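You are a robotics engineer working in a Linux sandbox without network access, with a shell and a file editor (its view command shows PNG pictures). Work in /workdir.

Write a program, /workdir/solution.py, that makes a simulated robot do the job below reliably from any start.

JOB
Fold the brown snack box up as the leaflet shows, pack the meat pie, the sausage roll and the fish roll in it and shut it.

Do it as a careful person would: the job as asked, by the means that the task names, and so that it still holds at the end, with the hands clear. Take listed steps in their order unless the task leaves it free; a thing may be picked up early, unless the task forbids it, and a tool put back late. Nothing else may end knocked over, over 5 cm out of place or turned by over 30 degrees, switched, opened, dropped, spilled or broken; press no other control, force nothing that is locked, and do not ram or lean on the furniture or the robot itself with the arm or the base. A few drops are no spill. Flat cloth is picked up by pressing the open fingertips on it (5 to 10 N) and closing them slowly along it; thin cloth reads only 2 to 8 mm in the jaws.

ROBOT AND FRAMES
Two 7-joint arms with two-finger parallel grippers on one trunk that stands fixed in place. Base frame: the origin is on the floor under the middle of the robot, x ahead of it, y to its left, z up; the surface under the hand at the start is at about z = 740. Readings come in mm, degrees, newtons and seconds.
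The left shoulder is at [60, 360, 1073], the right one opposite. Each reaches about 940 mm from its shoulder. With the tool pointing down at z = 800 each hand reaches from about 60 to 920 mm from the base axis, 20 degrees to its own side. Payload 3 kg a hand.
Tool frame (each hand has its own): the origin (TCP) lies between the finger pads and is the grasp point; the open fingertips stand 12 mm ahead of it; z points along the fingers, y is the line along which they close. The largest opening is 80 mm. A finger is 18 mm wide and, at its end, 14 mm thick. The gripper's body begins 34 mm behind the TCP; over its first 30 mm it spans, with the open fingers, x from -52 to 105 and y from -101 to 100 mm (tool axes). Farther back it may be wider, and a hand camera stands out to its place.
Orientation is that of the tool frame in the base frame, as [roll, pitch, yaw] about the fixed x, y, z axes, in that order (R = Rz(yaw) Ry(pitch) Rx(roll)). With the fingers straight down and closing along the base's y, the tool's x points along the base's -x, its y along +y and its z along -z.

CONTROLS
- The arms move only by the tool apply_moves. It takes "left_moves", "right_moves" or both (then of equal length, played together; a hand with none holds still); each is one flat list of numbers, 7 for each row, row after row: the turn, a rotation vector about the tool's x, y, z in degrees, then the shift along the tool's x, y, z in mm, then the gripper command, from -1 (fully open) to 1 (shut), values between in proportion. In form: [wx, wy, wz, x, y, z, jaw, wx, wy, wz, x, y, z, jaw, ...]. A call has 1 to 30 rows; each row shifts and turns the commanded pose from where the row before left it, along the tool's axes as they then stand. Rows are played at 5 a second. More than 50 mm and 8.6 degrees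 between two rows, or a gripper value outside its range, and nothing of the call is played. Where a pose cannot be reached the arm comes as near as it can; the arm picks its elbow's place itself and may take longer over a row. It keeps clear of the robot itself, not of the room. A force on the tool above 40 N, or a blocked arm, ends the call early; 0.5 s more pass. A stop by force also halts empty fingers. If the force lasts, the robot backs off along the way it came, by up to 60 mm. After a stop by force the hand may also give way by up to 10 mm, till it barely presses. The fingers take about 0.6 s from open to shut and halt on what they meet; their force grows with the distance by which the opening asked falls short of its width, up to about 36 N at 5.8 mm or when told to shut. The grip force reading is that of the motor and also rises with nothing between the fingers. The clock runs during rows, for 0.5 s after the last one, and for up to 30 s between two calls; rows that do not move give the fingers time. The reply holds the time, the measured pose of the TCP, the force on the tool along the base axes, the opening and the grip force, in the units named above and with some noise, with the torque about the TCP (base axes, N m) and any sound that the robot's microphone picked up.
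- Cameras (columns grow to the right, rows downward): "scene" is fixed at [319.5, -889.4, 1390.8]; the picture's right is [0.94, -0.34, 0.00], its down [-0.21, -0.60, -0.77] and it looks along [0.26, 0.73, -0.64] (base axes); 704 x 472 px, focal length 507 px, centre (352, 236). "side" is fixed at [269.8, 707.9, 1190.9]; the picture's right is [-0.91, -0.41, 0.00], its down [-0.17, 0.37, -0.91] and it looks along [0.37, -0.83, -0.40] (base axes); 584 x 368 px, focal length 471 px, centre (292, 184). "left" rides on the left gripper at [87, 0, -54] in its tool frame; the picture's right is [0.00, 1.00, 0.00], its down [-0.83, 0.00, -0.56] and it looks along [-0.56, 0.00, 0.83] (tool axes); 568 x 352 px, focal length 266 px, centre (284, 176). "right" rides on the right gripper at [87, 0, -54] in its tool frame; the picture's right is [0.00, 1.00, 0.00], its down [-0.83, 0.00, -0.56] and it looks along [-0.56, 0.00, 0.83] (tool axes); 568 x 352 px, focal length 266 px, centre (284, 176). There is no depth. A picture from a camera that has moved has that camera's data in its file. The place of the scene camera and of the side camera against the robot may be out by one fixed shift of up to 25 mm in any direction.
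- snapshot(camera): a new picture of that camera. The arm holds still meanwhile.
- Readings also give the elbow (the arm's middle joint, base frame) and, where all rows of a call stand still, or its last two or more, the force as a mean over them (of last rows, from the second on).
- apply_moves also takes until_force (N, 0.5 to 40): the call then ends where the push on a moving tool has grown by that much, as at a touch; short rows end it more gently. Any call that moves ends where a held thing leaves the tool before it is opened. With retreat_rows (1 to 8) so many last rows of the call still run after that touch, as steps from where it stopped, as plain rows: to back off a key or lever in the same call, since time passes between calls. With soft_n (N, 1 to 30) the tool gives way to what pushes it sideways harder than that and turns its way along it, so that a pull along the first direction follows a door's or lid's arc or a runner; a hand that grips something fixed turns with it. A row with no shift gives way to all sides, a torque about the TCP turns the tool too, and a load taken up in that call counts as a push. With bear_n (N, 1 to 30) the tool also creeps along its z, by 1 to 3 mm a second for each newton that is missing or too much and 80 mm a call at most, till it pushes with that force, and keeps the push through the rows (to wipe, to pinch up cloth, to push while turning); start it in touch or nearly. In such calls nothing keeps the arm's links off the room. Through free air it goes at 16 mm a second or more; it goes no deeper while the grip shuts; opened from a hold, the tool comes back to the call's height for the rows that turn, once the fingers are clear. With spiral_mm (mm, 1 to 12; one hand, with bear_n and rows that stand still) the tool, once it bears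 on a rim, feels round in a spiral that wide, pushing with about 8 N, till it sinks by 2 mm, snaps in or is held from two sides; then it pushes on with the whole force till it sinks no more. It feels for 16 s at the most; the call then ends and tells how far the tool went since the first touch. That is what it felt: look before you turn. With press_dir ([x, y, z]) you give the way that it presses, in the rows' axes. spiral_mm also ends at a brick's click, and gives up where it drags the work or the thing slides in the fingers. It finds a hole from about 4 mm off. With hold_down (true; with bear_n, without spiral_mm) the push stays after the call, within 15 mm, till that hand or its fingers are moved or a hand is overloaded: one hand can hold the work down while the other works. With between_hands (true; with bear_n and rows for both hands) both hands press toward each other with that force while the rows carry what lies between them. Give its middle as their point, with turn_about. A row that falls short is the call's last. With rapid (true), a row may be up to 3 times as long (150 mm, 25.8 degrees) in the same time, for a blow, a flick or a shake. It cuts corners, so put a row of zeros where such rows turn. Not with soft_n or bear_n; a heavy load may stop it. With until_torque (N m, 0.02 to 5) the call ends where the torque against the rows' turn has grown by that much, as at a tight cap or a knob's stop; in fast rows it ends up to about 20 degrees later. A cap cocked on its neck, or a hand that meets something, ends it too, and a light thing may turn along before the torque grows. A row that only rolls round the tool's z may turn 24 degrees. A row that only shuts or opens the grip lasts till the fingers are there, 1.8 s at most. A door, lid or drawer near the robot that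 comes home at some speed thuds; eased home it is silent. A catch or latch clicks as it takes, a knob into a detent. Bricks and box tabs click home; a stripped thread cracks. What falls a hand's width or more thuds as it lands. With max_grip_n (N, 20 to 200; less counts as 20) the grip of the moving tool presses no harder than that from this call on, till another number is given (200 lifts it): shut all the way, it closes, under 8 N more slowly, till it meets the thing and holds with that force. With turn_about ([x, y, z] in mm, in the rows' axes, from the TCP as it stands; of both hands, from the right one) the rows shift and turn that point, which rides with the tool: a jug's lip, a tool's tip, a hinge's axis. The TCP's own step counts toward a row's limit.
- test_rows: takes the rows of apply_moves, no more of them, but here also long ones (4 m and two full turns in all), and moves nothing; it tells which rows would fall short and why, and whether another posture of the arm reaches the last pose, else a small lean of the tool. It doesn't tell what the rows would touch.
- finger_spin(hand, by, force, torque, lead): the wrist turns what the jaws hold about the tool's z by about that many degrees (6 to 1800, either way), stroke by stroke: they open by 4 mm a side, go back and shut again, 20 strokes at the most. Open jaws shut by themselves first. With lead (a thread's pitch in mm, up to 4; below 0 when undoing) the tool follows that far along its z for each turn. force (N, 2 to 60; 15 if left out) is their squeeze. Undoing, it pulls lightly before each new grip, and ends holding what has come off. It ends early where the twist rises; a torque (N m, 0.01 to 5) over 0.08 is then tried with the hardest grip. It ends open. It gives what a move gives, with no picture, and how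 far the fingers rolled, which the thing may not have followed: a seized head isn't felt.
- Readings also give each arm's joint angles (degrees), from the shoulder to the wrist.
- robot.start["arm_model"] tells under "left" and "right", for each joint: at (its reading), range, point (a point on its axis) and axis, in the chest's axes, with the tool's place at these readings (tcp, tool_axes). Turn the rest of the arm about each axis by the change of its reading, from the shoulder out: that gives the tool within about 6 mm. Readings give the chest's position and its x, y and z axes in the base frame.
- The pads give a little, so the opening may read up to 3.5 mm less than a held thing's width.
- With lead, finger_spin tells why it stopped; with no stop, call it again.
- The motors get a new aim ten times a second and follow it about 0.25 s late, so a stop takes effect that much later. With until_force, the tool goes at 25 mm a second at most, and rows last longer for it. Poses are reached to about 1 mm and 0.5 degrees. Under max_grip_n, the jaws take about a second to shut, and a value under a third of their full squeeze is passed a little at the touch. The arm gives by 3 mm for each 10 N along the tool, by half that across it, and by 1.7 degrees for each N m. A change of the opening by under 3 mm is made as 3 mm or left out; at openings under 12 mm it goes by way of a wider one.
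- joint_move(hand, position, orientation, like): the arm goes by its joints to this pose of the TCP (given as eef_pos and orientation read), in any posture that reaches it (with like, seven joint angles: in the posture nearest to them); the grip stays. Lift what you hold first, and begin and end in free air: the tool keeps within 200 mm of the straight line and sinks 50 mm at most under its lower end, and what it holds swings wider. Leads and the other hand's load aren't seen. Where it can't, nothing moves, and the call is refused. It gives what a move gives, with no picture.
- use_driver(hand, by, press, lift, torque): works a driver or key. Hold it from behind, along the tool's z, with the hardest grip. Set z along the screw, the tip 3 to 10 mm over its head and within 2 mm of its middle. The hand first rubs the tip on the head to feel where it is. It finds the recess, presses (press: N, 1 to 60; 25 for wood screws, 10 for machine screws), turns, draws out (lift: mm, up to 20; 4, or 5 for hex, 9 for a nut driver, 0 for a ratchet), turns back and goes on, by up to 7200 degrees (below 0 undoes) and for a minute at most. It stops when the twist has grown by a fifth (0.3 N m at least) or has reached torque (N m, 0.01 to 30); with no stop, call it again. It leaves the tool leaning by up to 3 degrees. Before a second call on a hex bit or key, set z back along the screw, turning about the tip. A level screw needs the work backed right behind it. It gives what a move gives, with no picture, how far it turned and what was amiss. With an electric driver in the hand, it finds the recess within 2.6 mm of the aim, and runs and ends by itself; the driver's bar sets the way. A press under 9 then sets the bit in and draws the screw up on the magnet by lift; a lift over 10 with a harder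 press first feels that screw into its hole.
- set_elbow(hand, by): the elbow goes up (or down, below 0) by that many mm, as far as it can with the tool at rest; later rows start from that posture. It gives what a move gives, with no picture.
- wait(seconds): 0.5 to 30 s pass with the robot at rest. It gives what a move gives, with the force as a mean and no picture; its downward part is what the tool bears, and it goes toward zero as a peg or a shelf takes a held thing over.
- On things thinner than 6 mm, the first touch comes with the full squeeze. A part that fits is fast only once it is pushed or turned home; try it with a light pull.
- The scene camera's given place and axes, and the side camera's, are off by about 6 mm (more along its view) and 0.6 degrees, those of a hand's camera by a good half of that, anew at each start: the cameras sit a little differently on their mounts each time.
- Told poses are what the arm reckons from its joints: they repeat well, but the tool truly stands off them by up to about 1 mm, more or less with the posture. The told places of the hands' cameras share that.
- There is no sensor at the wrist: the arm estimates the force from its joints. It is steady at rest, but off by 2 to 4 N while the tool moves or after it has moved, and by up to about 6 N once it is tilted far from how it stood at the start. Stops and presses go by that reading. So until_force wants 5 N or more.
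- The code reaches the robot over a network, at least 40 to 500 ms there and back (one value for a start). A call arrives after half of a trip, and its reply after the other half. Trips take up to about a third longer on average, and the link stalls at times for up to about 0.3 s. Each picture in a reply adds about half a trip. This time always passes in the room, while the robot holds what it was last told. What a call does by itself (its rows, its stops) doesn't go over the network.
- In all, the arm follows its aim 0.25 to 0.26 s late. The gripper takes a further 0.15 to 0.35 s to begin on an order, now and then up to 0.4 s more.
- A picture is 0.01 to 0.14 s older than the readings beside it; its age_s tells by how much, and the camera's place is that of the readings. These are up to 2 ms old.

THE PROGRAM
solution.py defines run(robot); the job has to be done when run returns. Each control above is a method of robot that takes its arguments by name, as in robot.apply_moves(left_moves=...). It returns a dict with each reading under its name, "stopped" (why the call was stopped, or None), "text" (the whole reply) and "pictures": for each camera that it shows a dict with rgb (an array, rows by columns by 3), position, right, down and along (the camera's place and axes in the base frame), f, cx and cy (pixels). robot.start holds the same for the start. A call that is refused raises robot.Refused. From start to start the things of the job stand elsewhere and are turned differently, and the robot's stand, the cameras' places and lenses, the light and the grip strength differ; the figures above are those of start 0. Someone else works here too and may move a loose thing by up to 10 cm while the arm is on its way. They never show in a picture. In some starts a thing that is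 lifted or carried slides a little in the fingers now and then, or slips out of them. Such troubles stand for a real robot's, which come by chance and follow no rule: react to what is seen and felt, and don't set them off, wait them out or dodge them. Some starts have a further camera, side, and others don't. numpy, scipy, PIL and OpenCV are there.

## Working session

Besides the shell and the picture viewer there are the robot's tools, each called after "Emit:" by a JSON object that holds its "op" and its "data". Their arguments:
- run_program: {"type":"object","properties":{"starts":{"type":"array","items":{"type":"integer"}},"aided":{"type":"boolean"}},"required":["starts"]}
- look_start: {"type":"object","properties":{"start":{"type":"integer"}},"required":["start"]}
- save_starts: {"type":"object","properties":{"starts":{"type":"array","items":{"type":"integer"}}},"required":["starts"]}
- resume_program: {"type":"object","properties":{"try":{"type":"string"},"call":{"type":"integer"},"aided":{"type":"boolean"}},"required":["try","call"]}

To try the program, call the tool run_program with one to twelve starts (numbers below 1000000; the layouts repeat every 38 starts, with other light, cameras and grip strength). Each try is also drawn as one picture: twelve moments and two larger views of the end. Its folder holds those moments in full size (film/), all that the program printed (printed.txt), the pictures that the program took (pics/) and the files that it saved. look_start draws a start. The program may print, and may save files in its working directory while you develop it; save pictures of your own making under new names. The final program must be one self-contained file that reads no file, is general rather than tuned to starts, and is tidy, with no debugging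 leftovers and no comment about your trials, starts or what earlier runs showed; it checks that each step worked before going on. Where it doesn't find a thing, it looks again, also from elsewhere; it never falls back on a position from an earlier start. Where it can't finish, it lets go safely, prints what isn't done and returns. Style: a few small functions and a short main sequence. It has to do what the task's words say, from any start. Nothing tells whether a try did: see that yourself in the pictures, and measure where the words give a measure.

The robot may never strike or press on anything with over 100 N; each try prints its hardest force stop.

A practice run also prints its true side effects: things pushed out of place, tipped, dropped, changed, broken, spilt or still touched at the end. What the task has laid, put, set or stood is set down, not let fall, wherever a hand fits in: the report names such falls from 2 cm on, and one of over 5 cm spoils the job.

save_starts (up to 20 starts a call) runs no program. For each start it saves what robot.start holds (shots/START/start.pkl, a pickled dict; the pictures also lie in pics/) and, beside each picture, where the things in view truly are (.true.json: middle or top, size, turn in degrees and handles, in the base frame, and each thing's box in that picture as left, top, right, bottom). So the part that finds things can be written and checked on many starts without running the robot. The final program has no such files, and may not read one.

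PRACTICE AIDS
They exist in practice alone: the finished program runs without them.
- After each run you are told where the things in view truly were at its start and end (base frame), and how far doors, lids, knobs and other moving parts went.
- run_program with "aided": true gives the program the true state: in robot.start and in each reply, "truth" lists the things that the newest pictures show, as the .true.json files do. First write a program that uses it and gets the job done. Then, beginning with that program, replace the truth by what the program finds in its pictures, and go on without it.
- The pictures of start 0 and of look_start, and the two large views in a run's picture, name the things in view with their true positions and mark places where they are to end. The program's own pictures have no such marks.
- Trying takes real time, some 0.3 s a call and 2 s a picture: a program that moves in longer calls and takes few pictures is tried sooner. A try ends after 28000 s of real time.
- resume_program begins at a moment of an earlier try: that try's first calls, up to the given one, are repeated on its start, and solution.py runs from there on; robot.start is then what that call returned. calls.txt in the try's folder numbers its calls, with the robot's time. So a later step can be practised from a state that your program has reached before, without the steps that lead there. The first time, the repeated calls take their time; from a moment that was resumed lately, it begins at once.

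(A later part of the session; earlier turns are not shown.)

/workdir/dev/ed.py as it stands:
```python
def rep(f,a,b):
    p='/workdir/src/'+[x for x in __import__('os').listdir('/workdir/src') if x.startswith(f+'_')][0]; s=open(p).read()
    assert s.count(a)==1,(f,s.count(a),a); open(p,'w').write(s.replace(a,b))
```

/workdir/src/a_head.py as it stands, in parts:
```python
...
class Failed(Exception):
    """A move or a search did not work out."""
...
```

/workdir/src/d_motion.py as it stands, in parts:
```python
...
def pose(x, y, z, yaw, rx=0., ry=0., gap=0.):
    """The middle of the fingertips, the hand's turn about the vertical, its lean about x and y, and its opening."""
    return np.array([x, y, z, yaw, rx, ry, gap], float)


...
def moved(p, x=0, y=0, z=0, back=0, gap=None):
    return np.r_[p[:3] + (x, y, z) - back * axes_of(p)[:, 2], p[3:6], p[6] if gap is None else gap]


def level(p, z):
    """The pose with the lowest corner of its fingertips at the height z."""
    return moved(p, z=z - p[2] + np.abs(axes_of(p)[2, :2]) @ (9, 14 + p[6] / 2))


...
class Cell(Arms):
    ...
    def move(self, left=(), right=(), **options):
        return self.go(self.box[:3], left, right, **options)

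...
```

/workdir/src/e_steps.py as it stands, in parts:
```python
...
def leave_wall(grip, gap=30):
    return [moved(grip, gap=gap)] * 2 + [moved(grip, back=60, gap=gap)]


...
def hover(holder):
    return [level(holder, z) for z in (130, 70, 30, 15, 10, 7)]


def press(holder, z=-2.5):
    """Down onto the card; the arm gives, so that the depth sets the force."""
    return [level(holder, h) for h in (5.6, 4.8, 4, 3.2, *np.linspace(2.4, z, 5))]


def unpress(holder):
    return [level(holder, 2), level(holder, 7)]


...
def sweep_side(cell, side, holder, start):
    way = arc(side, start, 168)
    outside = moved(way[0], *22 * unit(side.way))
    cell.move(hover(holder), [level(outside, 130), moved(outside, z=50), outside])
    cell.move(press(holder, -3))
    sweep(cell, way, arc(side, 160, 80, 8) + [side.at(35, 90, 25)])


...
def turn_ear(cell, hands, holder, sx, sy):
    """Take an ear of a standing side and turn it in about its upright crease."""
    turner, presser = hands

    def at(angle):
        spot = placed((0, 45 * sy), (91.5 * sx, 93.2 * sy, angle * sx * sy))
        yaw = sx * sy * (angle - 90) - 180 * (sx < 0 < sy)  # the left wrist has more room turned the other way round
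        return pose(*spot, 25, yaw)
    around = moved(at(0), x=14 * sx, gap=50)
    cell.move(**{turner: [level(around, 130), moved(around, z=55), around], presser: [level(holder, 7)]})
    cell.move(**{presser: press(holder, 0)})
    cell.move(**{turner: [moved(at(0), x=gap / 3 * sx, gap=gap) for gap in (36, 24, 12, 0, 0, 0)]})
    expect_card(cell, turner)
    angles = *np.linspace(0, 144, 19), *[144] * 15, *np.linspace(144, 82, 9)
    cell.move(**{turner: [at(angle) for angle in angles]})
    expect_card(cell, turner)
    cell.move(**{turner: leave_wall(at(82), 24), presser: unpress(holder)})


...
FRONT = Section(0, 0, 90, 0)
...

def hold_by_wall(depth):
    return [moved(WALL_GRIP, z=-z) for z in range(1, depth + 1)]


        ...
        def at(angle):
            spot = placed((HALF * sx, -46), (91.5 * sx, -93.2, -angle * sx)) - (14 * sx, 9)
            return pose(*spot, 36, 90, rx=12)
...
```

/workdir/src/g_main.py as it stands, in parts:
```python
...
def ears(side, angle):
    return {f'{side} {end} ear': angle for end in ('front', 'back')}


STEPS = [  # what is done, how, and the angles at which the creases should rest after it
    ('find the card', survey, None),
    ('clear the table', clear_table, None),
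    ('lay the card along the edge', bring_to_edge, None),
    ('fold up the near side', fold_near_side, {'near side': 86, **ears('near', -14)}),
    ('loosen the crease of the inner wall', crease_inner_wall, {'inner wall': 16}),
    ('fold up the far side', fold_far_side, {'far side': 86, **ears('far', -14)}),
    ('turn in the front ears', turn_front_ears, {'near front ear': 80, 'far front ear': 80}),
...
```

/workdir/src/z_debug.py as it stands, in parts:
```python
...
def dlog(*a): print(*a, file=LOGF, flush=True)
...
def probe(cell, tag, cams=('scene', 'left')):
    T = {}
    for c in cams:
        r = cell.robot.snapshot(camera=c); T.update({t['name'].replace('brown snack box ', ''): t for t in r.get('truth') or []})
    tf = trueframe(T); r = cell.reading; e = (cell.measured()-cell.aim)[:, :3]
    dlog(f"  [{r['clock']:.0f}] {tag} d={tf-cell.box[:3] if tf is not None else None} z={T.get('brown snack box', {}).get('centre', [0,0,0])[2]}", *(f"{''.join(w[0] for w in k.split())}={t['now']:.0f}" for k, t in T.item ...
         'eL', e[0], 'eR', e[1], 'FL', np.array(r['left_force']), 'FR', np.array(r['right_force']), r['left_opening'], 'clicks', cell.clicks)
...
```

Emit:
{"op": "run_program", "data": {"starts": [27,34,35], "aided": true}}

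```text
start 27: the program ran to its end; ended at 152 s after 72 calls; force stops 1, the hardest at 40 N; side effects: none; picture: runs/089_start27/film.png
truly, at the start (base frame, mm): brown snack box middle [569.0, -95.0, 741.0], turned -150.0 degrees; meat pie middle [422.0, 224.0, 753.0], turned 30.0 degrees; brown snack box inside top [570.0, -96.0, 743.0], turned -150.0 degrees; sausage roll middle [735.0, 234.0, 753.0], turned 107.0 degrees; fish roll middle [578.0, 320.0, 752.0], turned 176.0 degrees; brown snack box left back ear middle [732.0, -143.0, 741.0], turned to 0.0 degrees (shut 90.0, open 0.0); brown snack box left side middle [672.0, -36.0, 741.0], turned to 0.0 degrees (shut 90.0, open 0.0); brown snack box back wall middle [630.0, -202.0, 741.0], turned to -0.0 degrees (shut 90.0, open 0.0); brown snack box left lid wing middle [784.0, -254.0, 741.0], turned to 0.0 degrees (shut 90.0, open 0.0); brown snack box lid middle [688.0, -304.0, 741.0], turned to 0.0 degrees (shut 90.0, open 0.0); leaflet middle [941.0, -103.0, 873.0], turned -83.0 degrees; brown snack box left front ear middle [611.0, 70.0, 741.0], turned to -0.0 degrees (shut 90.0, open 0.0); brown snack box right back ear middle [527.0, -260.0, 741.0], turned to 0.0 degrees (shut 90.0, open 0.0); brown snack box right side middle [466.0, -153.0, 741.0], turned to 0.0 degrees (shut 90.0, open 0.0); brown snack box front wall middle [508.0, 13.0, 741.0], turned to -0.0 degrees (shut 90.0, open 0.0); brown snack box wall top middle [493.0, 38.0, 741.0], turned to -0.0 degrees (shut 90.0, open 0.0)
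truly, at the end (base frame, mm): brown snack box middle [494.0, -107.0, 742.0], turned -179.0 degrees; meat pie middle [422.0, 224.0, 753.0], turned 30.0 degrees; brown snack box inside top [494.0, -108.0, 743.0], turned -179.0 degrees; sausage roll middle [735.0, 234.0, 753.0], turned 107.0 degrees; fish roll middle [578.0, 320.0, 752.0], turned 176.0 degrees; brown snack box right front ear middle [381.0, 8.0, 767.0], turned to -35.3 degrees (shut 90.0, open 0.0); brown snack box inner wall middle [489.0, 75.0, 751.0], turned to -0.6 degrees (shut 90.0, open 0.0); brown snack box wall top middle [490.0, 46.0, 743.0], turned to 15.4 degrees (shut 90.0, open 0.0); brown snack box front wall middle [491.0, 17.0, 742.0], turned to 0.8 degrees (shut 90.0, open 0.0); brown snack box right side middle [401.0, -109.0, 768.0], turned to 86.2 degrees (shut 90.0, open 0.0); brown snack box lid middle [500.0, -348.0, 741.0], turned to 0.0 degrees (shut 90.0, open 0.0); brown snack box lid flap middle [503.0, -461.0, 742.0], turned to 0.0 degrees (shut 90.0, open 0.0); brown snack box left lid wing middle [608.0, -349.0, 742.0], turned to 1.4 degrees (shut 90.0, open 0.0); brown snack box right lid wing middle [392.0, -354.0, 741.0], turned to 0.0 degrees (shut 90.0, open 0.0); brown snack box back wall middle [497.0, -230.0, 742.0], turned to -0.0 degrees (shut 90.0, open 0.0); brown snack box left front ear middle [607.0, 19.0, 750.0], turned to 1.2 degrees (shut 90.0, open 0.0)
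truly, parts that move: brown snack box left back ear turns from 90 (shut) to 0 (open) degrees: 0 at the start, 0 to 0.6 on the way, 0.6 at the end; brown snack box left side turns from 90 (shut) to 0 (open) degrees: 0 at the start, 0 to 42.3 on the way, 17.2 at the end; brown snack box back wall turns from 90 (shut) to 0 (open) degrees: -0 at the start, -2.7 to 14.3 on the way, -0 at the end; brown snack box left lid wing turns from 90 (shut) to 0 (open) degrees: 0 at the start, 0 to 4.5 on the way, 1.4 at the end; brown snack box lid turns from 90 (shut) to 0 (open) degrees: 0 at the start, -1.5 to 6.5 on the way, 0 at the end; brown snack box left front ear turns from 90 (shut) to 0 (open) degrees: -0 at the start, -0 to 1.3 on the way, 1.2 at the end; brown snack box right back ear turns from 90 (shut) to 0 (open) degrees: 0 at the start, -68.3 to 0 on the way, -35.3 at the end; brown snack box right side turns from 90 (shut) to 0 (open) degrees: 0 at the start, 0 to 157.9 on the way, 86.2 at the end
Could not fold up the far side: stopped in row 18 (right hand): the force on the tool passed its limit at 40 N (the readings are from after the stop); the commanded pose is now the measured one.

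start 34: the program ran to its end; ended at 427 s after 197 calls; force stops 0; side effects: none; picture: runs/089_start34/film.png
truly, at the start (base frame, mm): brown snack box middle [677.0, -123.0, 741.0], turned -164.0 degrees; meat pie middle [612.0, 270.0, 753.0], turned 49.0 degrees; brown snack box inside top [677.0, -125.0, 743.0], turned -164.0 degrees; sausage roll middle [723.0, 307.0, 753.0], turned 81.0 degrees; fish roll middle [796.0, 133.0, 752.0], turned 22.0 degrees; brown snack box right side middle [563.0, -156.0, 741.0], turned to 0.0 degrees (shut 90.0, open 0.0); brown snack box right back ear middle [597.0, -274.0, 741.0], turned to 0.0 degrees (shut 90.0, open 0.0); brown snack box right front ear middle [530.0, -38.0, 741.0], turned to -0.0 degrees (shut 90.0, open 0.0); brown snack box back wall middle [711.0, -242.0, 741.0], turned to -0.0 degrees (shut 90.0, open 0.0); brown snack box front wall middle [643.0, -5.0, 741.0], turned to -0.0 degrees (shut 90.0, open 0.0); brown snack box right lid wing middle [640.0, -388.0, 741.0], turned to 0.0 degrees (shut 90.0, open 0.0); brown snack box wall top middle [635.0, 24.0, 741.0], turned to -0.0 degrees (shut 90.0, open 0.0); brown snack box inner wall middle [626.0, 52.0, 741.0], turned to -0.0 degrees (shut 90.0, open 0.0); brown snack box lid middle [743.0, -355.0, 741.0], turned to 0.0 degrees (shut 90.0, open 0.0); brown snack box left side middle [790.0, -91.0, 741.0], turned to 0.0 degrees (shut 90.0, open 0.0); brown snack box left back ear middle [824.0, -209.0, 741.0], turned to 0.0 degrees (shut 90.0, open 0.0)
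truly, at the end (base frame, mm): brown snack box middle [563.0, -185.0, 742.0], turned 177.0 degrees; meat pie middle [612.0, 270.0, 753.0], turned 49.0 degrees; brown snack box inside top [563.0, -186.0, 743.0], turned 177.0 degrees; sausage roll middle [723.0, 307.0, 753.0], turned 81.0 degrees; fish roll middle [809.0, 252.0, 752.0], turned -90.0 degrees; brown snack box inner wall middle [568.0, -85.0, 795.0], turned to 43.4 degrees (shut 90.0, open 0.0); brown snack box wall top middle [570.0, -57.0, 786.0], turned to 71.0 degrees (shut 90.0, open 0.0); brown snack box right front ear middle [506.0, -87.0, 768.0], turned to 87.5 degrees (shut 90.0, open 0.0); brown snack box front wall middle [569.0, -72.0, 763.0], turned to 51.9 degrees (shut 90.0, open 0.0); brown snack box right side middle [472.0, -180.0, 768.0], turned to 90.2 degrees (shut 90.0, open 0.0); brown snack box lid middle [551.0, -426.0, 741.0], turned to 0.0 degrees (shut 90.0, open 0.0); brown snack box left front ear middle [631.0, -92.0, 769.0], turned to 85.4 degrees (shut 90.0, open 0.0); brown snack box lid flap middle [545.0, -539.0, 742.0], turned to 1.1 degrees (shut 90.0, open 0.0); brown snack box left lid wing middle [658.0, -435.0, 742.0], turned to 1.2 degrees (shut 90.0, open 0.0); brown snack box right lid wing middle [443.0, -424.0, 742.0], turned to 0.0 degrees (shut 90.0, open 0.0); brown snack box left back ear middle [622.0, -285.0, 769.0], turned to 81.1 degrees (shut 90.0, open 0.0)
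truly, parts that move: brown snack box right side turns from 90 (shut) to 0 (open) degrees: 0 at the start, 0 to 158.1 on the way, 90.2 at the end; brown snack box right back ear turns from 90 (shut) to 0 (open) degrees: 0 at the start, -69.1 to 142.9 on the way, 80.8 at the end; brown snack box right front ear turns from 90 (shut) to 0 (open) degrees: -0 at the start, -69.1 to 144.1 on the way, 87.5 at the end; brown snack box back wall turns from 90 (shut) to 0 (open) degrees: -0 at the start, -2.8 to 13.9 on the way, -0 at the end; brown snack box front wall turns from 90 (shut) to 0 (open) degrees: -0 at the start, -0.7 to 90.9 on the way, 51.9 at the end; brown snack box right lid wing turns from 90 (shut) to 0 (open) degrees: 0 at the start, 0 to 0 on the way, 0 at the end; brown snack box wall top turns from 90 (shut) to 0 (open) degrees: -0 at the start, -0 to 143.1 on the way, 71 at the end; brown snack box inner wall turns from 90 (shut) to 0 (open) degrees: -0 at the start, -10.2 to 85.1 on the way, 43.4 at the end

start 35: the program ran to its end; ended at 276 s after 133 calls; force stops 1, the hardest at 40 N; side effects: none; picture: runs/089_start35/film.png
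truly, at the start (base frame, mm): brown snack box middle [633.0, -260.0, 741.0], turned 147.0 degrees; meat pie middle [568.0, 111.0, 753.0], turned -79.0 degrees; brown snack box inside top [632.0, -262.0, 743.0], turned 147.0 degrees; sausage roll middle [712.0, 93.0, 753.0], turned 25.0 degrees; fish roll middle [839.0, 12.0, 752.0], turned 145.0 degrees; brown snack box back wall middle [565.0, -363.0, 741.0], turned to -0.0 degrees (shut 90.0, open 0.0); brown snack box left side middle [731.0, -325.0, 741.0], turned to -0.0 degrees (shut 90.0, open 0.0); brown snack box left back ear middle [663.0, -428.0, 741.0], turned to 0.0 degrees (shut 90.0, open 0.0); brown snack box right side middle [534.0, -195.0, 741.0], turned to 0.0 degrees (shut 90.0, open 0.0); brown snack box right back ear middle [467.0, -297.0, 741.0], turned to 0.0 degrees (shut 90.0, open 0.0); brown snack box front wall middle [701.0, -157.0, 741.0], turned to -0.0 degrees (shut 90.0, open 0.0); brown snack box lid middle [499.0, -461.0, 741.0], turned to 0.0 degrees (shut 90.0, open 0.0); brown snack box left front ear middle [799.0, -223.0, 741.0], turned to -0.0 degrees (shut 90.0, open 0.0); brown snack box wall top middle [717.0, -132.0, 741.0], turned to -0.0 degrees (shut 90.0, open 0.0); brown snack box left lid wing middle [588.0, -524.0, 741.0], turned to 0.0 degrees (shut 90.0, open 0.0); brown snack box right front ear middle [602.0, -93.0, 741.0], turned to -0.0 degrees (shut 90.0, open 0.0)
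truly, at the end (base frame, mm): brown snack box middle [515.0, -139.0, 742.0], turned -179.0 degrees; meat pie middle [566.0, 250.0, 753.0], turned -90.0 degrees; brown snack box inside top [515.0, -140.0, 743.0], turned -179.0 degrees; sausage roll middle [712.0, 254.0, 753.0], turned -90.0 degrees; fish roll middle [805.0, 254.0, 752.0], turned 91.0 degrees; brown snack box right front ear middle [402.0, -24.0, 767.0], turned to -37.2 degrees (shut 90.0, open 0.0); brown snack box inner wall middle [512.0, 43.0, 750.0], turned to -0.9 degrees (shut 90.0, open 0.0); brown snack box wall top middle [512.0, 14.0, 743.0], turned to 15.0 degrees (shut 90.0, open 0.0); brown snack box front wall middle [513.0, -15.0, 742.0], turned to 0.2 degrees (shut 90.0, open 0.0); brown snack box right side middle [422.0, -140.0, 768.0], turned to 86.5 degrees (shut 90.0, open 0.0); brown snack box lid middle [519.0, -380.0, 741.0], turned to 0.0 degrees (shut 90.0, open 0.0); brown snack box lid flap middle [521.0, -493.0, 742.0], turned to 0.1 degrees (shut 90.0, open 0.0); brown snack box left lid wing middle [627.0, -382.0, 742.0], turned to 1.4 degrees (shut 90.0, open 0.0); brown snack box right lid wing middle [411.0, -385.0, 742.0], turned to 0.0 degrees (shut 90.0, open 0.0); brown snack box back wall middle [517.0, -262.0, 742.0], turned to -0.0 degrees (shut 90.0, open 0.0); brown snack box left front ear middle [630.0, -14.0, 750.0], turned to 0.6 degrees (shut 90.0, open 0.0)
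truly, parts that move: brown snack box back wall turns from 90 (shut) to 0 (open) degrees: -0 at the start, -2.8 to 14 on the way, -0 at the end; brown snack box left side turns from 90 (shut) to 0 (open) degrees: -0 at the start, -0 to 41.9 on the way, 17.1 at the end; brown snack box left back ear turns from 90 (shut) to 0 (open) degrees: 0 at the start, 0 to 0.6 on the way, 0.6 at the end; brown snack box right side turns from 90 (shut) to 0 (open) degrees: 0 at the start, 0 to 158.6 on the way, 86.5 at the end; brown snack box right back ear turns from 90 (shut) to 0 (open) degrees: 0 at the start, -70.7 to 0 on the way, -37.2 at the end; brown snack box front wall turns from 90 (shut) to 0 (open) degrees: -0 at the start, -0.8 to 1 on the way, 0.2 at the end; brown snack box lid turns from 90 (shut) to 0 (open) degrees: 0 at the start, -1.5 to 6.3 on the way, 0 at the end; brown snack box left front ear turns from 90 (shut) to 0 (open) degrees: -0 at the start, -0 to 1.4 on the way, 0.6 at the end
Could not fold up the far side: stopped in row 18 (right hand): the force on the tool passed its limit at 40 N (the readings are from after the stop); the commanded pose is now the measured one.
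```

```bash
cd /workdir; python dev/lg.py 089_start27 "fold up the near" | cut -c1-280;  python dev/lg.py 089_start35 "fold up the far" | cut -c1-280; python dev/lg.py 089_start34 "fold up the near" | sed -E 's/ z=74[12].0//; s/clicks/c/' | cut -c1-250
```

```text
== 089_start27 ['  edge 381.9']
[60] fold up the near side  [81.2] L 30,75,0,-180,-12,0,0 e 4,-1,6 F 6,1,10 0.0/30 q 11,26,-23,-130 | R -58,5,8,0,0,-25,0 e 0,1,8 F 2,-3,19 0.0/27 q -96,136,-18,68 |
 [82.6] L 30,75,0,-180,-12,0,0 e 4,-1,6 F 5,2,10 0.0/30 q 11,26,-23,-130 | R -58,5,8,0,0,-25,0 e 0,1,8 F 2,-2,20 0.0/27 q -96,136,-18,68 |
 [92] look [ 495.3 -108.6 1.4] err [ 1. -1.7 -0. ] n=293 ns=90/90 nfe=-31/-35 nbe=-32/-35 q3 36 19
[92] loosen the crease of the inner wall  [115] look [ 495. -108.1 1.4] err [ 1.4 -1.4 -0.1] n=288 iw=16/15 q3 36 18
[115] fold up the far side  [140] look [ 495.2 -108. 1.4] err [ 1.6 -1.4 -0. ] n=274 ns=86/86 fs=17/? q3 37 21
 [144.2] L -25,35,10,0,-12,0,0 e 0,2,18 F 1,1,0 0.0/30 q 23,20,-10,50 | R 169,-35,6,180,0,25,0 e -1,-2,-2 F 0,1,5 0.0/0 q -2,29,-19,-154 | stopped in row 18 (right hand): LIMIT 40 N 
 FAILED
 [152] look [ 494.9 -108.5 1.4] err [ 1.3 -1.8 -0.1] n=275 q3 22 20

== 089_start35 ['  edge 479.9']
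[239] fold up the far side  [264] look [ 515.1 -139.8 1. ] err [-0. -1.2 -0.1] n=198 nfe=-32/-37 fs=17/? q3 24 28
 [269.0] L -25,35,10,0,-12,0,0 e 0,0,19 F -1,0,0 0.0/30 q 34,12,2,42 | R 169,-35,6,180,0,25,0 e 0,-3,-2 F 0,3,2 0.2/0 q -8,34,-26,-154 | stopped in row 18 (right hand): LIMIT 40 N 
 FAILED
 [276] look [ 515.2 -139.8 1. ] err [ 0.1 -1.3 -0.1] n=199 nfe=-32/-37 q3 25 27

== 089_start34 ['  edge 529.9']
[102] fold up the near side  [124.1] L 30,75,0,-180,-12,0,0 e 3,1,5 F 5,0,9 0.0/26 q 2,37,-35,-134 | R -58,5,8,0,0,-25,0 e 3,2,8 F 0,-1,17 0.0/25 q -28,52,-107,101 |
 [125.5] L 30,75,0,-180,-12,0,0 e 3,1,5 F 5,0,9 0.0/26 q 2,37,-35,-134 | R -58,5,8,0,0,-25,0 e 3,2,8 F 0,-1,17 0.0/25 q -28,52,-107,101 |
 [138] look [ 642.6 -113.6 1.7] err [-0.5 -2.6 -0.1] n=291 ns=90/90 nfe=-28/-36 nbe=-32/-36 q3 35 26
[138] loosen the crease of the inner wall  [150] look [ 570.5 -182.1 0.1] err [-0.1 -2.7 -0.3] n=197 nfe=-28/-36 q3 35 23
 [173] look [ 567. -185.3 0.6] err [-0.1 -2.6 -0. ] n=192 iw=15/15 nfe=-28/-36 q3 36 17
[173] fold up the far side  [199] look [ 565.8 -185.1 0.9] err [ 0.2 -2.8 -0. ] n=194 nfe=-28/-36 fs=17/? q3 35 17
 [230] look [ 559.9 -187.6 -3.8] err [-0.2 -2.9 -0.3] n=186 nfe=-28/-36 fs=88/? ffe=-24/-26 fbe=-26/-26 q3 33 17
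[230] turn in the front ears  [238] n0,9 d=[-0. 2.8 0.1] lfe=-26 wt=15 lbe=-26 rbe=-36 ls=86 eL [ 0.1 -0. -0.3] eR [0.5 0.5 3.5] FL [-0.6 0.2 1. ] FR [-0.9 1.1 7.9] 49.8 c 0
 [240] n6,0 d=[1. 3.2 0.2] wt=15 lbe=-26 rbe=-36 ls=90 eL [0.2 0.7 0.1] eR [1. 0.5 3.5] FL [2.1 1.4 2. ] FR [1.5 1.5 7.7] 2.6 c 0
 [250] n43,0 d=[-1.8 1. 0.9] lfe=82 wt=15 ls=90 lbe=-26 rbe=-36 eL [-0.9 1.3 0.2] eR [ 1.1 -1.6 3.2] FL [0.9 2.8 5.8] FR [ 0.4 -2.3 8.3] 2.6 c 0
 [258] n0,9 d=[-1.1 -0.1 0.8] rfe=-30 wt=15 lbe=-26 rbe=-36 rs=87 eL [-1.4 -0. 0.3] eR [0.7 0.1 3.3] FL [ 0.4 -0.5 2.2] FR [1. 1.3 6.5] 49.8 c 0
 [260] n6,0 d=[-0.8 -0.1 0.8] wt=15 lbe=-26 rbe=-36 rs=90 eL [-1.9 0.3 -0.1] eR [1.4 0.3 3.3] FL [-2. 2.5 4.1] FR [2.3 1. 6.7] 2.6 c 0
 [271] n43,0 d=[-0.8 0.9 0.8] rfe=83 wt=15 lfe=81 rs=90 lbe=-26 rbe=-36 eL [-0.4 0.2 0.2] eR [1.4 1.1 3.4] FL [ 0.1 -0.5 0.2] FR [2.5 2.9 6.6] 2.6 c 0
 [278] look [ 558.8 -189.3 -3. ] err [ 0. -2.6 -0. ] n=185 nfe=80/82 ffe=80/81 q3 36 16
[278] turn in the back ears  [286] n9,0 d=[0. 2.5 0. ] lbe=-26 wt=15 rfe=82 lfe=81 ls=87 rs=90 eL [-0.6 0.2 2.7] eR [ 0.5 -0.2 -0.9] FL [-3. 1.6 8.8] FR [1.1 0.7 1.6] 0.0 c 0
 [288] n0,6 d=[0.4 1.7 0.1] wt=15 rfe=82 lfe=81 ls=90 rs=90 eL [-0.4 -0.2 2.7] eR [ 0.4 -1. -0.9] FL [-1.7 0.7 7.9] FR [ 3.1 -0.5 0.1] 0.0 c 0
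 [298] n0,43 d=[ 3.1 -1.5 0.6] lbe=83 wt=15 rfe=81 lfe=81 ls=90 rbe=-36 eL [ 0.1 -0.5 3. ] eR [ 0.4 -0.4 -0.4] FL [-1.1 -0.6 8.5] FR [3.1 0.3 1.2] 0.0 c 0
 [307] n9,0 d=[ 2.4 -1.5 0.6] rbe=-36 wt=15 rfe=81 lfe=81 rs=90 ls=87 eL [-0.6 -0.3 2.8] eR [-0.5 0.7 0.3] FL [-2. 3.6 7.7] FR [ 1.4 0.7 -1.1] 0.0 c 0
 [309] n0,6 d=[-0.7 -2.4 0.1] wt=15 rfe=81 lfe=81 rs=90 lbe=82 eL [-0.3 -0.1 2.8] eR [-1. -0.2 0.5] FL [0.1 3. 7.6] FR [-1.9 -1.5 2.2] 0.0 c 0
 [319] n0,43 d=[ 1.3 -0.1 0.1] rbe=82 wt=15 rfe=81 lfe=81 rs=91 lbe=82 eL [0.5 1.3 2.8] eR [0.2 0.1 0.1] FL [1. 4.9 8.2] FR [-1.5 0. 2.1] 0.0 c 0
 [327] look [ 561.1 -190.9 -2.8] err [-0. -2.8 -0.3] n=187 nbe=80/? fbe=80/82 q3 36 1
[327] fold the inner wall  [356] look [ 561.5 -190.6 -2.8] err [ 0.2 -1.8 -0.2] n=212 iw=84/82 q3 30 2
[356] raise the front wall  [382] look [ 561.3 -192.5 -2.9] err [-0.3 -1.9 -0.1] n=191 fwl=48/50 iw=77/75 fs=85/? q3 23 3
[382] roll the inner wall over  [388] n3,6 d=[0.2 1.9 0.1] wt=75 fw=50 rfe=83 lfe=82 rs=86 eL [-0.7 -0.8 0.1] eR [ 1.2 0.5 -0.1] FL [-0.9 -0.7 1.6] FR [0.4 0. 1.7] 79.9 c 0
 [390] n0,9 d=[0.2 1.9 0.1] wt=75 fw=50 rfe=83 lfe=82 rs=86 eL [-0.9 -0.7 0.2] eR [1.2 0.5 4. ] FL [-0.7 -0.6 1.5] FR [-1.1 0.2 10.9] 79.9 c 0
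 [400.6] L 0,84,13,0,0,0,26 e -1,-1,1 F 0,-2,3 25.7/4 q 44,-1,2,39 | R 0,-230,1,90,10,0,0 e 2,-2,4 F 1,0,0 0.0/26 q -17,8,19,-114 | stopped in row 9 (left hand): the held thing left the tool
 [401] n36,0 d=[ 0.5 -2.2 -0.1] iw=59 fw=90 wt=98 rfe=90 lfe=90 rs=90 eL [-0.3 -0.9 1.3] eR [ 1.9 -1.5 4. ] FL [-1.9 -3.7 4.8] FR [ 3.5 -0.4 10.9] 25.7 c 0
 [404] n4,2 d=[ 1.7 3.8 -0.1] iw=66 fw=89 wt=95 rfe=90 lfe=90 rs=90 eL [ 0.7 -0.5 1. ] eR [ 0.1 -0.4 -0.6] FL [-0.3 -3.3 3.2] FR [2.3 1.5 1.1] 22.8 c 0
 [407] n12,0 d=[ 1.7 4.8 -0.1] iw=74 fw=89 wt=90 rfe=90 lfe=90 rs=90 eL [ 1. -0. 1.5] eR [ 0.1 -0.4 -0.6] FL [-0.6 -1.6 3.9] FR [2.3 1.5 1. ] 21.1 c 0
 [410] n12,0 d=[ 1.7 4.8 -0.1] iw=76 fw=89 wt=88 rfe=90 lfe=90 rs=90 eL [1.1 0.2 1.5] eR [ 0.1 -0.4 -0.6] FL [-0.7 -1.1 4.1] FR [2.3 1.5 1.1] 20.5 c 0
 [414] n12,0 d=[ 1.7 4.8 -0.1] iw=82 fw=90 wt=83 rfe=90 lfe=90 rs=90 eL [1.1 0.5 1.1] eR [ 0.1 -0.4 -0.6] FL [-0.4 -0.9 4.7] FR [2.3 1.5 1. ] 19.5 c 0
 [417] n12,0 d=[ 1.7 4.8 -0.1] iw=85 fw=90 wt=81 rfe=90 lfe=90 rs=90 eL [1.1 0.6 0.9] eR [ 0.1 -0.4 -0.6] FL [-0.4 -0.8 4.5] FR [2.4 1.5 1.1] 18.8 c 0
 [427] look [ 563.5 -168.9 -3.3] err [ 0.3 15.8 -0.4] n=174 fwl=86/52 iw=177/114 nfe=90/88 fs=89/? ffe=84/85 q3 27 3
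```

```bash
cd /workdir; python - <<'E'
exec(open('/workdir/dev/ed.py').read())
rep('e','[level(outside, 130), moved(outside, z=50), outside])\n    cell.move(press(holder, -3))','[level(outside, 130)] + [moved(outside, z=z) for z in (50, 20, 8, 3, 0)])\n    cell.move(press(holder, -3))')
E
cat > dev/x2.py <<'E'
def roll_inner_wall(cell):
    def jaws(y, z, lean, gap):
        return FRONT.at(y, z, lean, -gap / 2, gap)
    holder = pose(0, -135, 0, 90, rx=20)
    keys = [((142, 39, 20, 80), 0), ((96, 42, 25, 80), 12), ((97, 42, 42, 80), 5), ((97, 42, 42, 48), 8),
            ((97, 39, 12, 40), 2), ((97, 32, 0, 36), 1), ((97, 13, 0, 36), 5), ((97, 13, 0, 26), 3)]
    cell.move([jaws(150, 130, 15, 80), jaws(150, 60, 20, 80), jaws(*keys[0][0])], hover(holder))
    cell.move(right=press(holder, -1))
    cell.clicks = 0
    cell.move([jaws(*key) for (a, _), (b, n) in zip(keys, keys[1:]) for key in np.linspace(a, b, n + 1)[1:]], step=8); probe(cell, 'rolled', ('scene',))
    def sq(lean, w): return moved(jaws(98, 14, lean, w), gap=0)
    cell.move([sq(0, 22)] * 6); probe(cell, 'shut', ('scene',)); dlog(cell.reading['left_finger_force'])
    for k in range(3):
        cell.move([sq(0, cell.reading['left_opening'])] * 12); probe(cell, 'hold', ('scene',))
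    for k in range(3):
        for lean in (6, 12, 0):
            cell.move([sq(lean, cell.reading['left_opening'])] * 4); probe(cell, f'lean {lean}', ('scene',))
        if cell.reading['left_opening'] < 12: break
    cell.move([jaws(99, 14, 0, 14)] * 5); probe(cell, 'open', ('scene',))
    raise SystemExit
STEPS[10] = (STEPS[10][0], roll_inner_wall, STEPS[10][2])
E
python mk.py resume=089_start34:"raise the front" last=roll extra=dev/x2.py tries=1
```

```text
try 089_start34 call 170
1151 lines
```

Emit:
{"op": "resume_program", "data": {"try": "089_start34", "call": 170, "aided": true}}

```text
start 34: the program ran to its end; ended at 421 s after 22 calls; force stops 0; side effects: snack box back is still touched; picture: runs/090_start34/film.png
truly, at the start (base frame, mm): brown snack box middle [677.0, -123.0, 741.0], turned -164.0 degrees; meat pie middle [612.0, 270.0, 753.0], turned 49.0 degrees; brown snack box inside top [677.0, -125.0, 743.0], turned -164.0 degrees; sausage roll middle [723.0, 307.0, 753.0], turned 81.0 degrees; fish roll middle [796.0, 133.0, 752.0], turned 22.0 degrees; brown snack box right side middle [563.0, -156.0, 741.0], turned to 0.0 degrees (shut 90.0, open 0.0); brown snack box right back ear middle [597.0, -274.0, 741.0], turned to 0.0 degrees (shut 90.0, open 0.0); brown snack box right front ear middle [530.0, -38.0, 741.0], turned to -0.0 degrees (shut 90.0, open 0.0); brown snack box back wall middle [711.0, -242.0, 741.0], turned to -0.0 degrees (shut 90.0, open 0.0); brown snack box front wall middle [643.0, -5.0, 741.0], turned to -0.0 degrees (shut 90.0, open 0.0); brown snack box right lid wing middle [640.0, -388.0, 741.0], turned to 0.0 degrees (shut 90.0, open 0.0); brown snack box wall top middle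 [635.0, 24.0, 741.0], turned to -0.0 degrees (shut 90.0, open 0.0); brown snack box inner wall middle [626.0, 52.0, 741.0], turned to -0.0 degrees (shut 90.0, open 0.0); brown snack box lid middle [743.0, -355.0, 741.0], turned to 0.0 degrees (shut 90.0, open 0.0); brown snack box left side middle [790.0, -91.0, 741.0], turned to 0.0 degrees (shut 90.0, open 0.0); brown snack box left back ear middle [824.0, -209.0, 741.0], turned to 0.0 degrees (shut 90.0, open 0.0)
truly, at the end (base frame, mm): brown snack box middle [562.0, -194.0, 742.0], turned 177.0 degrees; meat pie middle [612.0, 270.0, 753.0], turned 49.0 degrees; brown snack box inside top [562.0, -195.0, 743.0], turned 177.0 degrees; sausage roll middle [723.0, 307.0, 753.0], turned 81.0 degrees; fish roll middle [809.0, 252.0, 752.0], turned -90.0 degrees; brown snack box front wall middle [567.0, -97.0, 768.0], turned to 89.8 degrees (shut 90.0, open 0.0); brown snack box inner wall middle [566.0, -104.0, 771.0], turned to 108.5 degrees (shut 90.0, open 0.0); brown snack box back wall middle [556.0, -317.0, 741.0], turned to -0.1 degrees (shut 90.0, open 0.0); brown snack box wall top middle [567.0, -100.0, 796.0], turned to 69.8 degrees (shut 90.0, open 0.0); brown snack box right front ear middle [505.0, -97.0, 768.0], turned to 89.6 degrees (shut 90.0, open 0.0); brown snack box left front ear middle [629.0, -103.0, 768.0], turned to 89.6 degrees (shut 90.0, open 0.0); brown snack box left back ear middle [620.0, -294.0, 768.0], turned to 81.3 degrees (shut 90.0, open 0.0); brown snack box right back ear middle [495.0, -288.0, 768.0], turned to 80.7 degrees (shut 90.0, open 0.0); brown snack box lid middle [551.0, -435.0, 741.0], turned to 0.1 degrees (shut 90.0, open 0.0); brown snack box right side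 middle [471.0, -189.0, 768.0], turned to 90.6 degrees (shut 90.0, open 0.0); brown snack box left side middle [654.0, -198.0, 768.0], turned to 89.1 degrees (shut 90.0, open 0.0)
truly, parts that move: brown snack box right side turns from 90 (shut) to 0 (open) degrees: 0 at the start, 0 to 158.1 on the way, 90.6 at the end; brown snack box right back ear turns from 90 (shut) to 0 (open) degrees: 0 at the start, -69.1 to 142.9 on the way, 80.7 at the end; brown snack box right front ear turns from 90 (shut) to 0 (open) degrees: -0 at the start, -69.1 to 144.1 on the way, 89.6 at the end; brown snack box back wall turns from 90 (shut) to 0 (open) degrees: -0 at the start, -4.2 to 13.9 on the way, -0.1 at the end; brown snack box front wall turns from 90 (shut) to 0 (open) degrees: -0 at the start, -0.7 to 90.9 on the way, 89.8 at the end; brown snack box right lid wing turns from 90 (shut) to 0 (open) degrees: 0 at the start, 0 to 0 on the way, 0 at the end; brown snack box wall top turns from 90 (shut) to 0 (open) degrees: -0 at the start, -0 to 143.1 on the way, 69.8 at the end; brown snack box inner wall turns from 90 (shut) to 0 (open) degrees: -0 at the start, -10.2 to 108.5 on the way, 108.5 at the end
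```

```bash
cd /workdir; cat runs/090_start34/log.txt | sed -E 's/ z=74[12].0//; s/clicks/c/' | cut -c1-250
```

```text
[382] roll the inner wall over
    [399.0] L 0,84,13,0,0,0,26 e 0,-1,3 F 0,-1,2 25.4/3 q 44,-1,2,39 | R 0,-135,2,90,20,0,0 e 2,-3,4 F 0,1,2 0.0/26 q -13,14,38,-124 | stopped in row 9 (left hand): the held thing left the tool; the commanded pose is now the measured one
  [400] rolled d=[ 0.7 -2.3  0.1] iw=58 fw=90 wt=99 lfe=90 rfe=90 lbe=81 rbe=81 ls=91 rs=91 eL [ 1.2 -0.9  2.3] eR [ 2.1 -2.7  4. ] FL [-0.3 -2.   5.6] FR [ 1.5 -3.  11.7] 25.4 c 0
  [402] shut d=[ 0.9 -1.1  0.1] iw=71 fw=89 wt=91 lfe=90 rfe=90 lbe=81 rbe=81 ls=90 rs=91 eL [ 1.2 -0.6  2.2] eR [ 2.3 -1.5  3.9] FL [-1.9  1.1  6.5] FR [ 1.5 -1.3 11.8] 21.4 c 0
28.8
  [406] hold d=[ 1.1 -1.1  0.1] iw=78 fw=89 wt=87 lfe=90 rfe=90 lbe=81 rbe=81 ls=90 rs=91 eL [ 1.3 -0.1  2.2] eR [ 2.3 -1.5  3.9] FL [-2.5  1.8  5.1] FR [ 1.5 -1.3 11.7] 19.8 c 0
  [409] hold d=[ 1.1 -1.1  0.1] iw=80 fw=89 wt=85 lfe=90 rfe=90 lbe=81 rbe=81 ls=90 rs=91 eL [ 1.3 -0.7  2.2] eR [ 2.3 -1.5  3.9] FL [-3.   1.8  6.7] FR [ 1.5 -1.2 11.7] 19.1 c 0
  [412] hold d=[ 1.1 -1.1  0.1] iw=83 fw=89 wt=83 lfe=90 rfe=90 lbe=81 rbe=81 ls=90 rs=91 eL [ 1.4 -0.7  2.2] eR [ 2.3 -1.5  3.9] FL [-2.8  2.1  6.8] FR [ 1.6 -1.2 11.9] 18.8 c 0
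  [414] lean 6 d=[ 1.1 -1.1  0.1] fw=89 iw=95 wt=76 rfe=90 lfe=90 lbe=81 rbe=81 rs=91 ls=89 eL [1.1 0.4 1.4] eR [ 2.3 -1.4  3.9] FL [-0.7 -0.1  4. ] FR [ 1.1 -1.5 11.9] 14.9 c 0
  [416] lean 12 d=[ 0.9 -0.9  0.1] z=743.0 fw=90 iw=104 bw=-4 wt=70 rfe=90 lfe=90 lbe=81 rbe=81 l=3 rs=91 ls=89 eL [ 1.  -0.4  1.3] eR [ 2.4 -1.1  4.3] FL [-0.1 -4.3  5.8] FR [ 1.9  1.8 10.1] 13.5 c 0
  [418] lean 0 d=[ 0.9 -0.9  0.1] iw=106 fw=90 wt=69 lfe=90 rfe=90 lbe=81 rbe=81 ls=89 rs=91 eL [1.  0.  2.7] eR [ 2.2 -1.   3.9] FL [0.3 0.3 7.5] FR [2.  1.8 9.8] 11.6 c 0
  [420] open d=[ 0.9 -1.1  0.1] fw=90 iw=108 wt=70 rfe=90 lfe=90 lbe=81 rbe=81 rs=91 ls=89 eL [ 0.9  0.4 -0.3] eR [ 2.3 -1.4  3.9] FL [ 1.4 -0.4  2.8] FR [1.3 1.1 9.3] 13.9 c 0
```

```bash
cd /workdir; python - <<'E'
exec(open('/workdir/dev/ed.py').read())
s=open('src/e_steps.py').read()
old=s[s.index('def roll_inner_wall'):s.index('def hold_by_wall')]
rep('e',old,'''def jaws(y, z, lean, gap):
    """Jaws astride the front wall, with the tip of the outer finger's pad at (y, z)."""
    return FRONT.at(y, z, lean, -gap / 2, gap)


def lock_tabs(cell):
    """The tabs drag on the floor. Rocking the shut jaws lifts them along, and they drop in when the grip eases."""
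    for _ in range(5):
        for lean in (0, 0, 6, 12, 6, 0):
            cell.move([moved(jaws(98, 14, lean, cell.reading['left_opening']), gap=0)] * 3)
        cell.move([jaws(99, 14, 0, 14)] * 5)
        if cell.clicks >= 2:
            return
    raise Failed('the tabs do not click in')


def roll_inner_wall(cell):
    """Straddle the two walls, roll the inner one over the ears and down, and lock it."""
    if cell.clicks >= 2:
        return
    holder = pose(0, -135, 0, 90, rx=20)
    keys = [((142, 39, 20, 80), 0), ((96, 42, 25, 80), 12), ((97, 42, 42, 80), 5), ((97, 42, 42, 48), 8),
            ((97, 39, 12, 40), 2), ((97, 32, 0, 36), 1), ((97, 13, 0, 36), 5), ((97, 13, 0, 26), 3)]
    cell.move([jaws(150, 130, 15, 80), jaws(150, 60, 20, 80), jaws(*keys[0][0])], hover(holder))
    cell.move(right=press(holder, -1))
    cell.move([jaws(*key) for (a, _), (b, n) in zip(keys, keys[1:]) for key in np.linspace(a, b, n + 1)[1:]], step=8)
    lock_tabs(cell)
    cell.move(leave_wall(jaws(99, 14, 0, 14)), unpress(holder))


''')
rep('e','around = moved(at(0), x=14 * sx, gap=50)','around = moved(at(0), x=18 * sx, gap=60)')
rep('e','x=gap / 3 * sx, gap=gap) for gap in (36, 24, 12, 0, 0, 0)]','x=0.3 * gap * sx, gap=gap) for gap in (45, 30, 15, 0, 0, 0)]')
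rep('g',"{'near side': 86, **ears('near', -14)}","{'near side': 89, **ears('near', -32)}")
rep('g',"{'far side': 86, **ears('far', -14)}","{'far side': 88, **ears('far', -26)}")
E
python mk.py tries=2
```

```text
1141 lines
```

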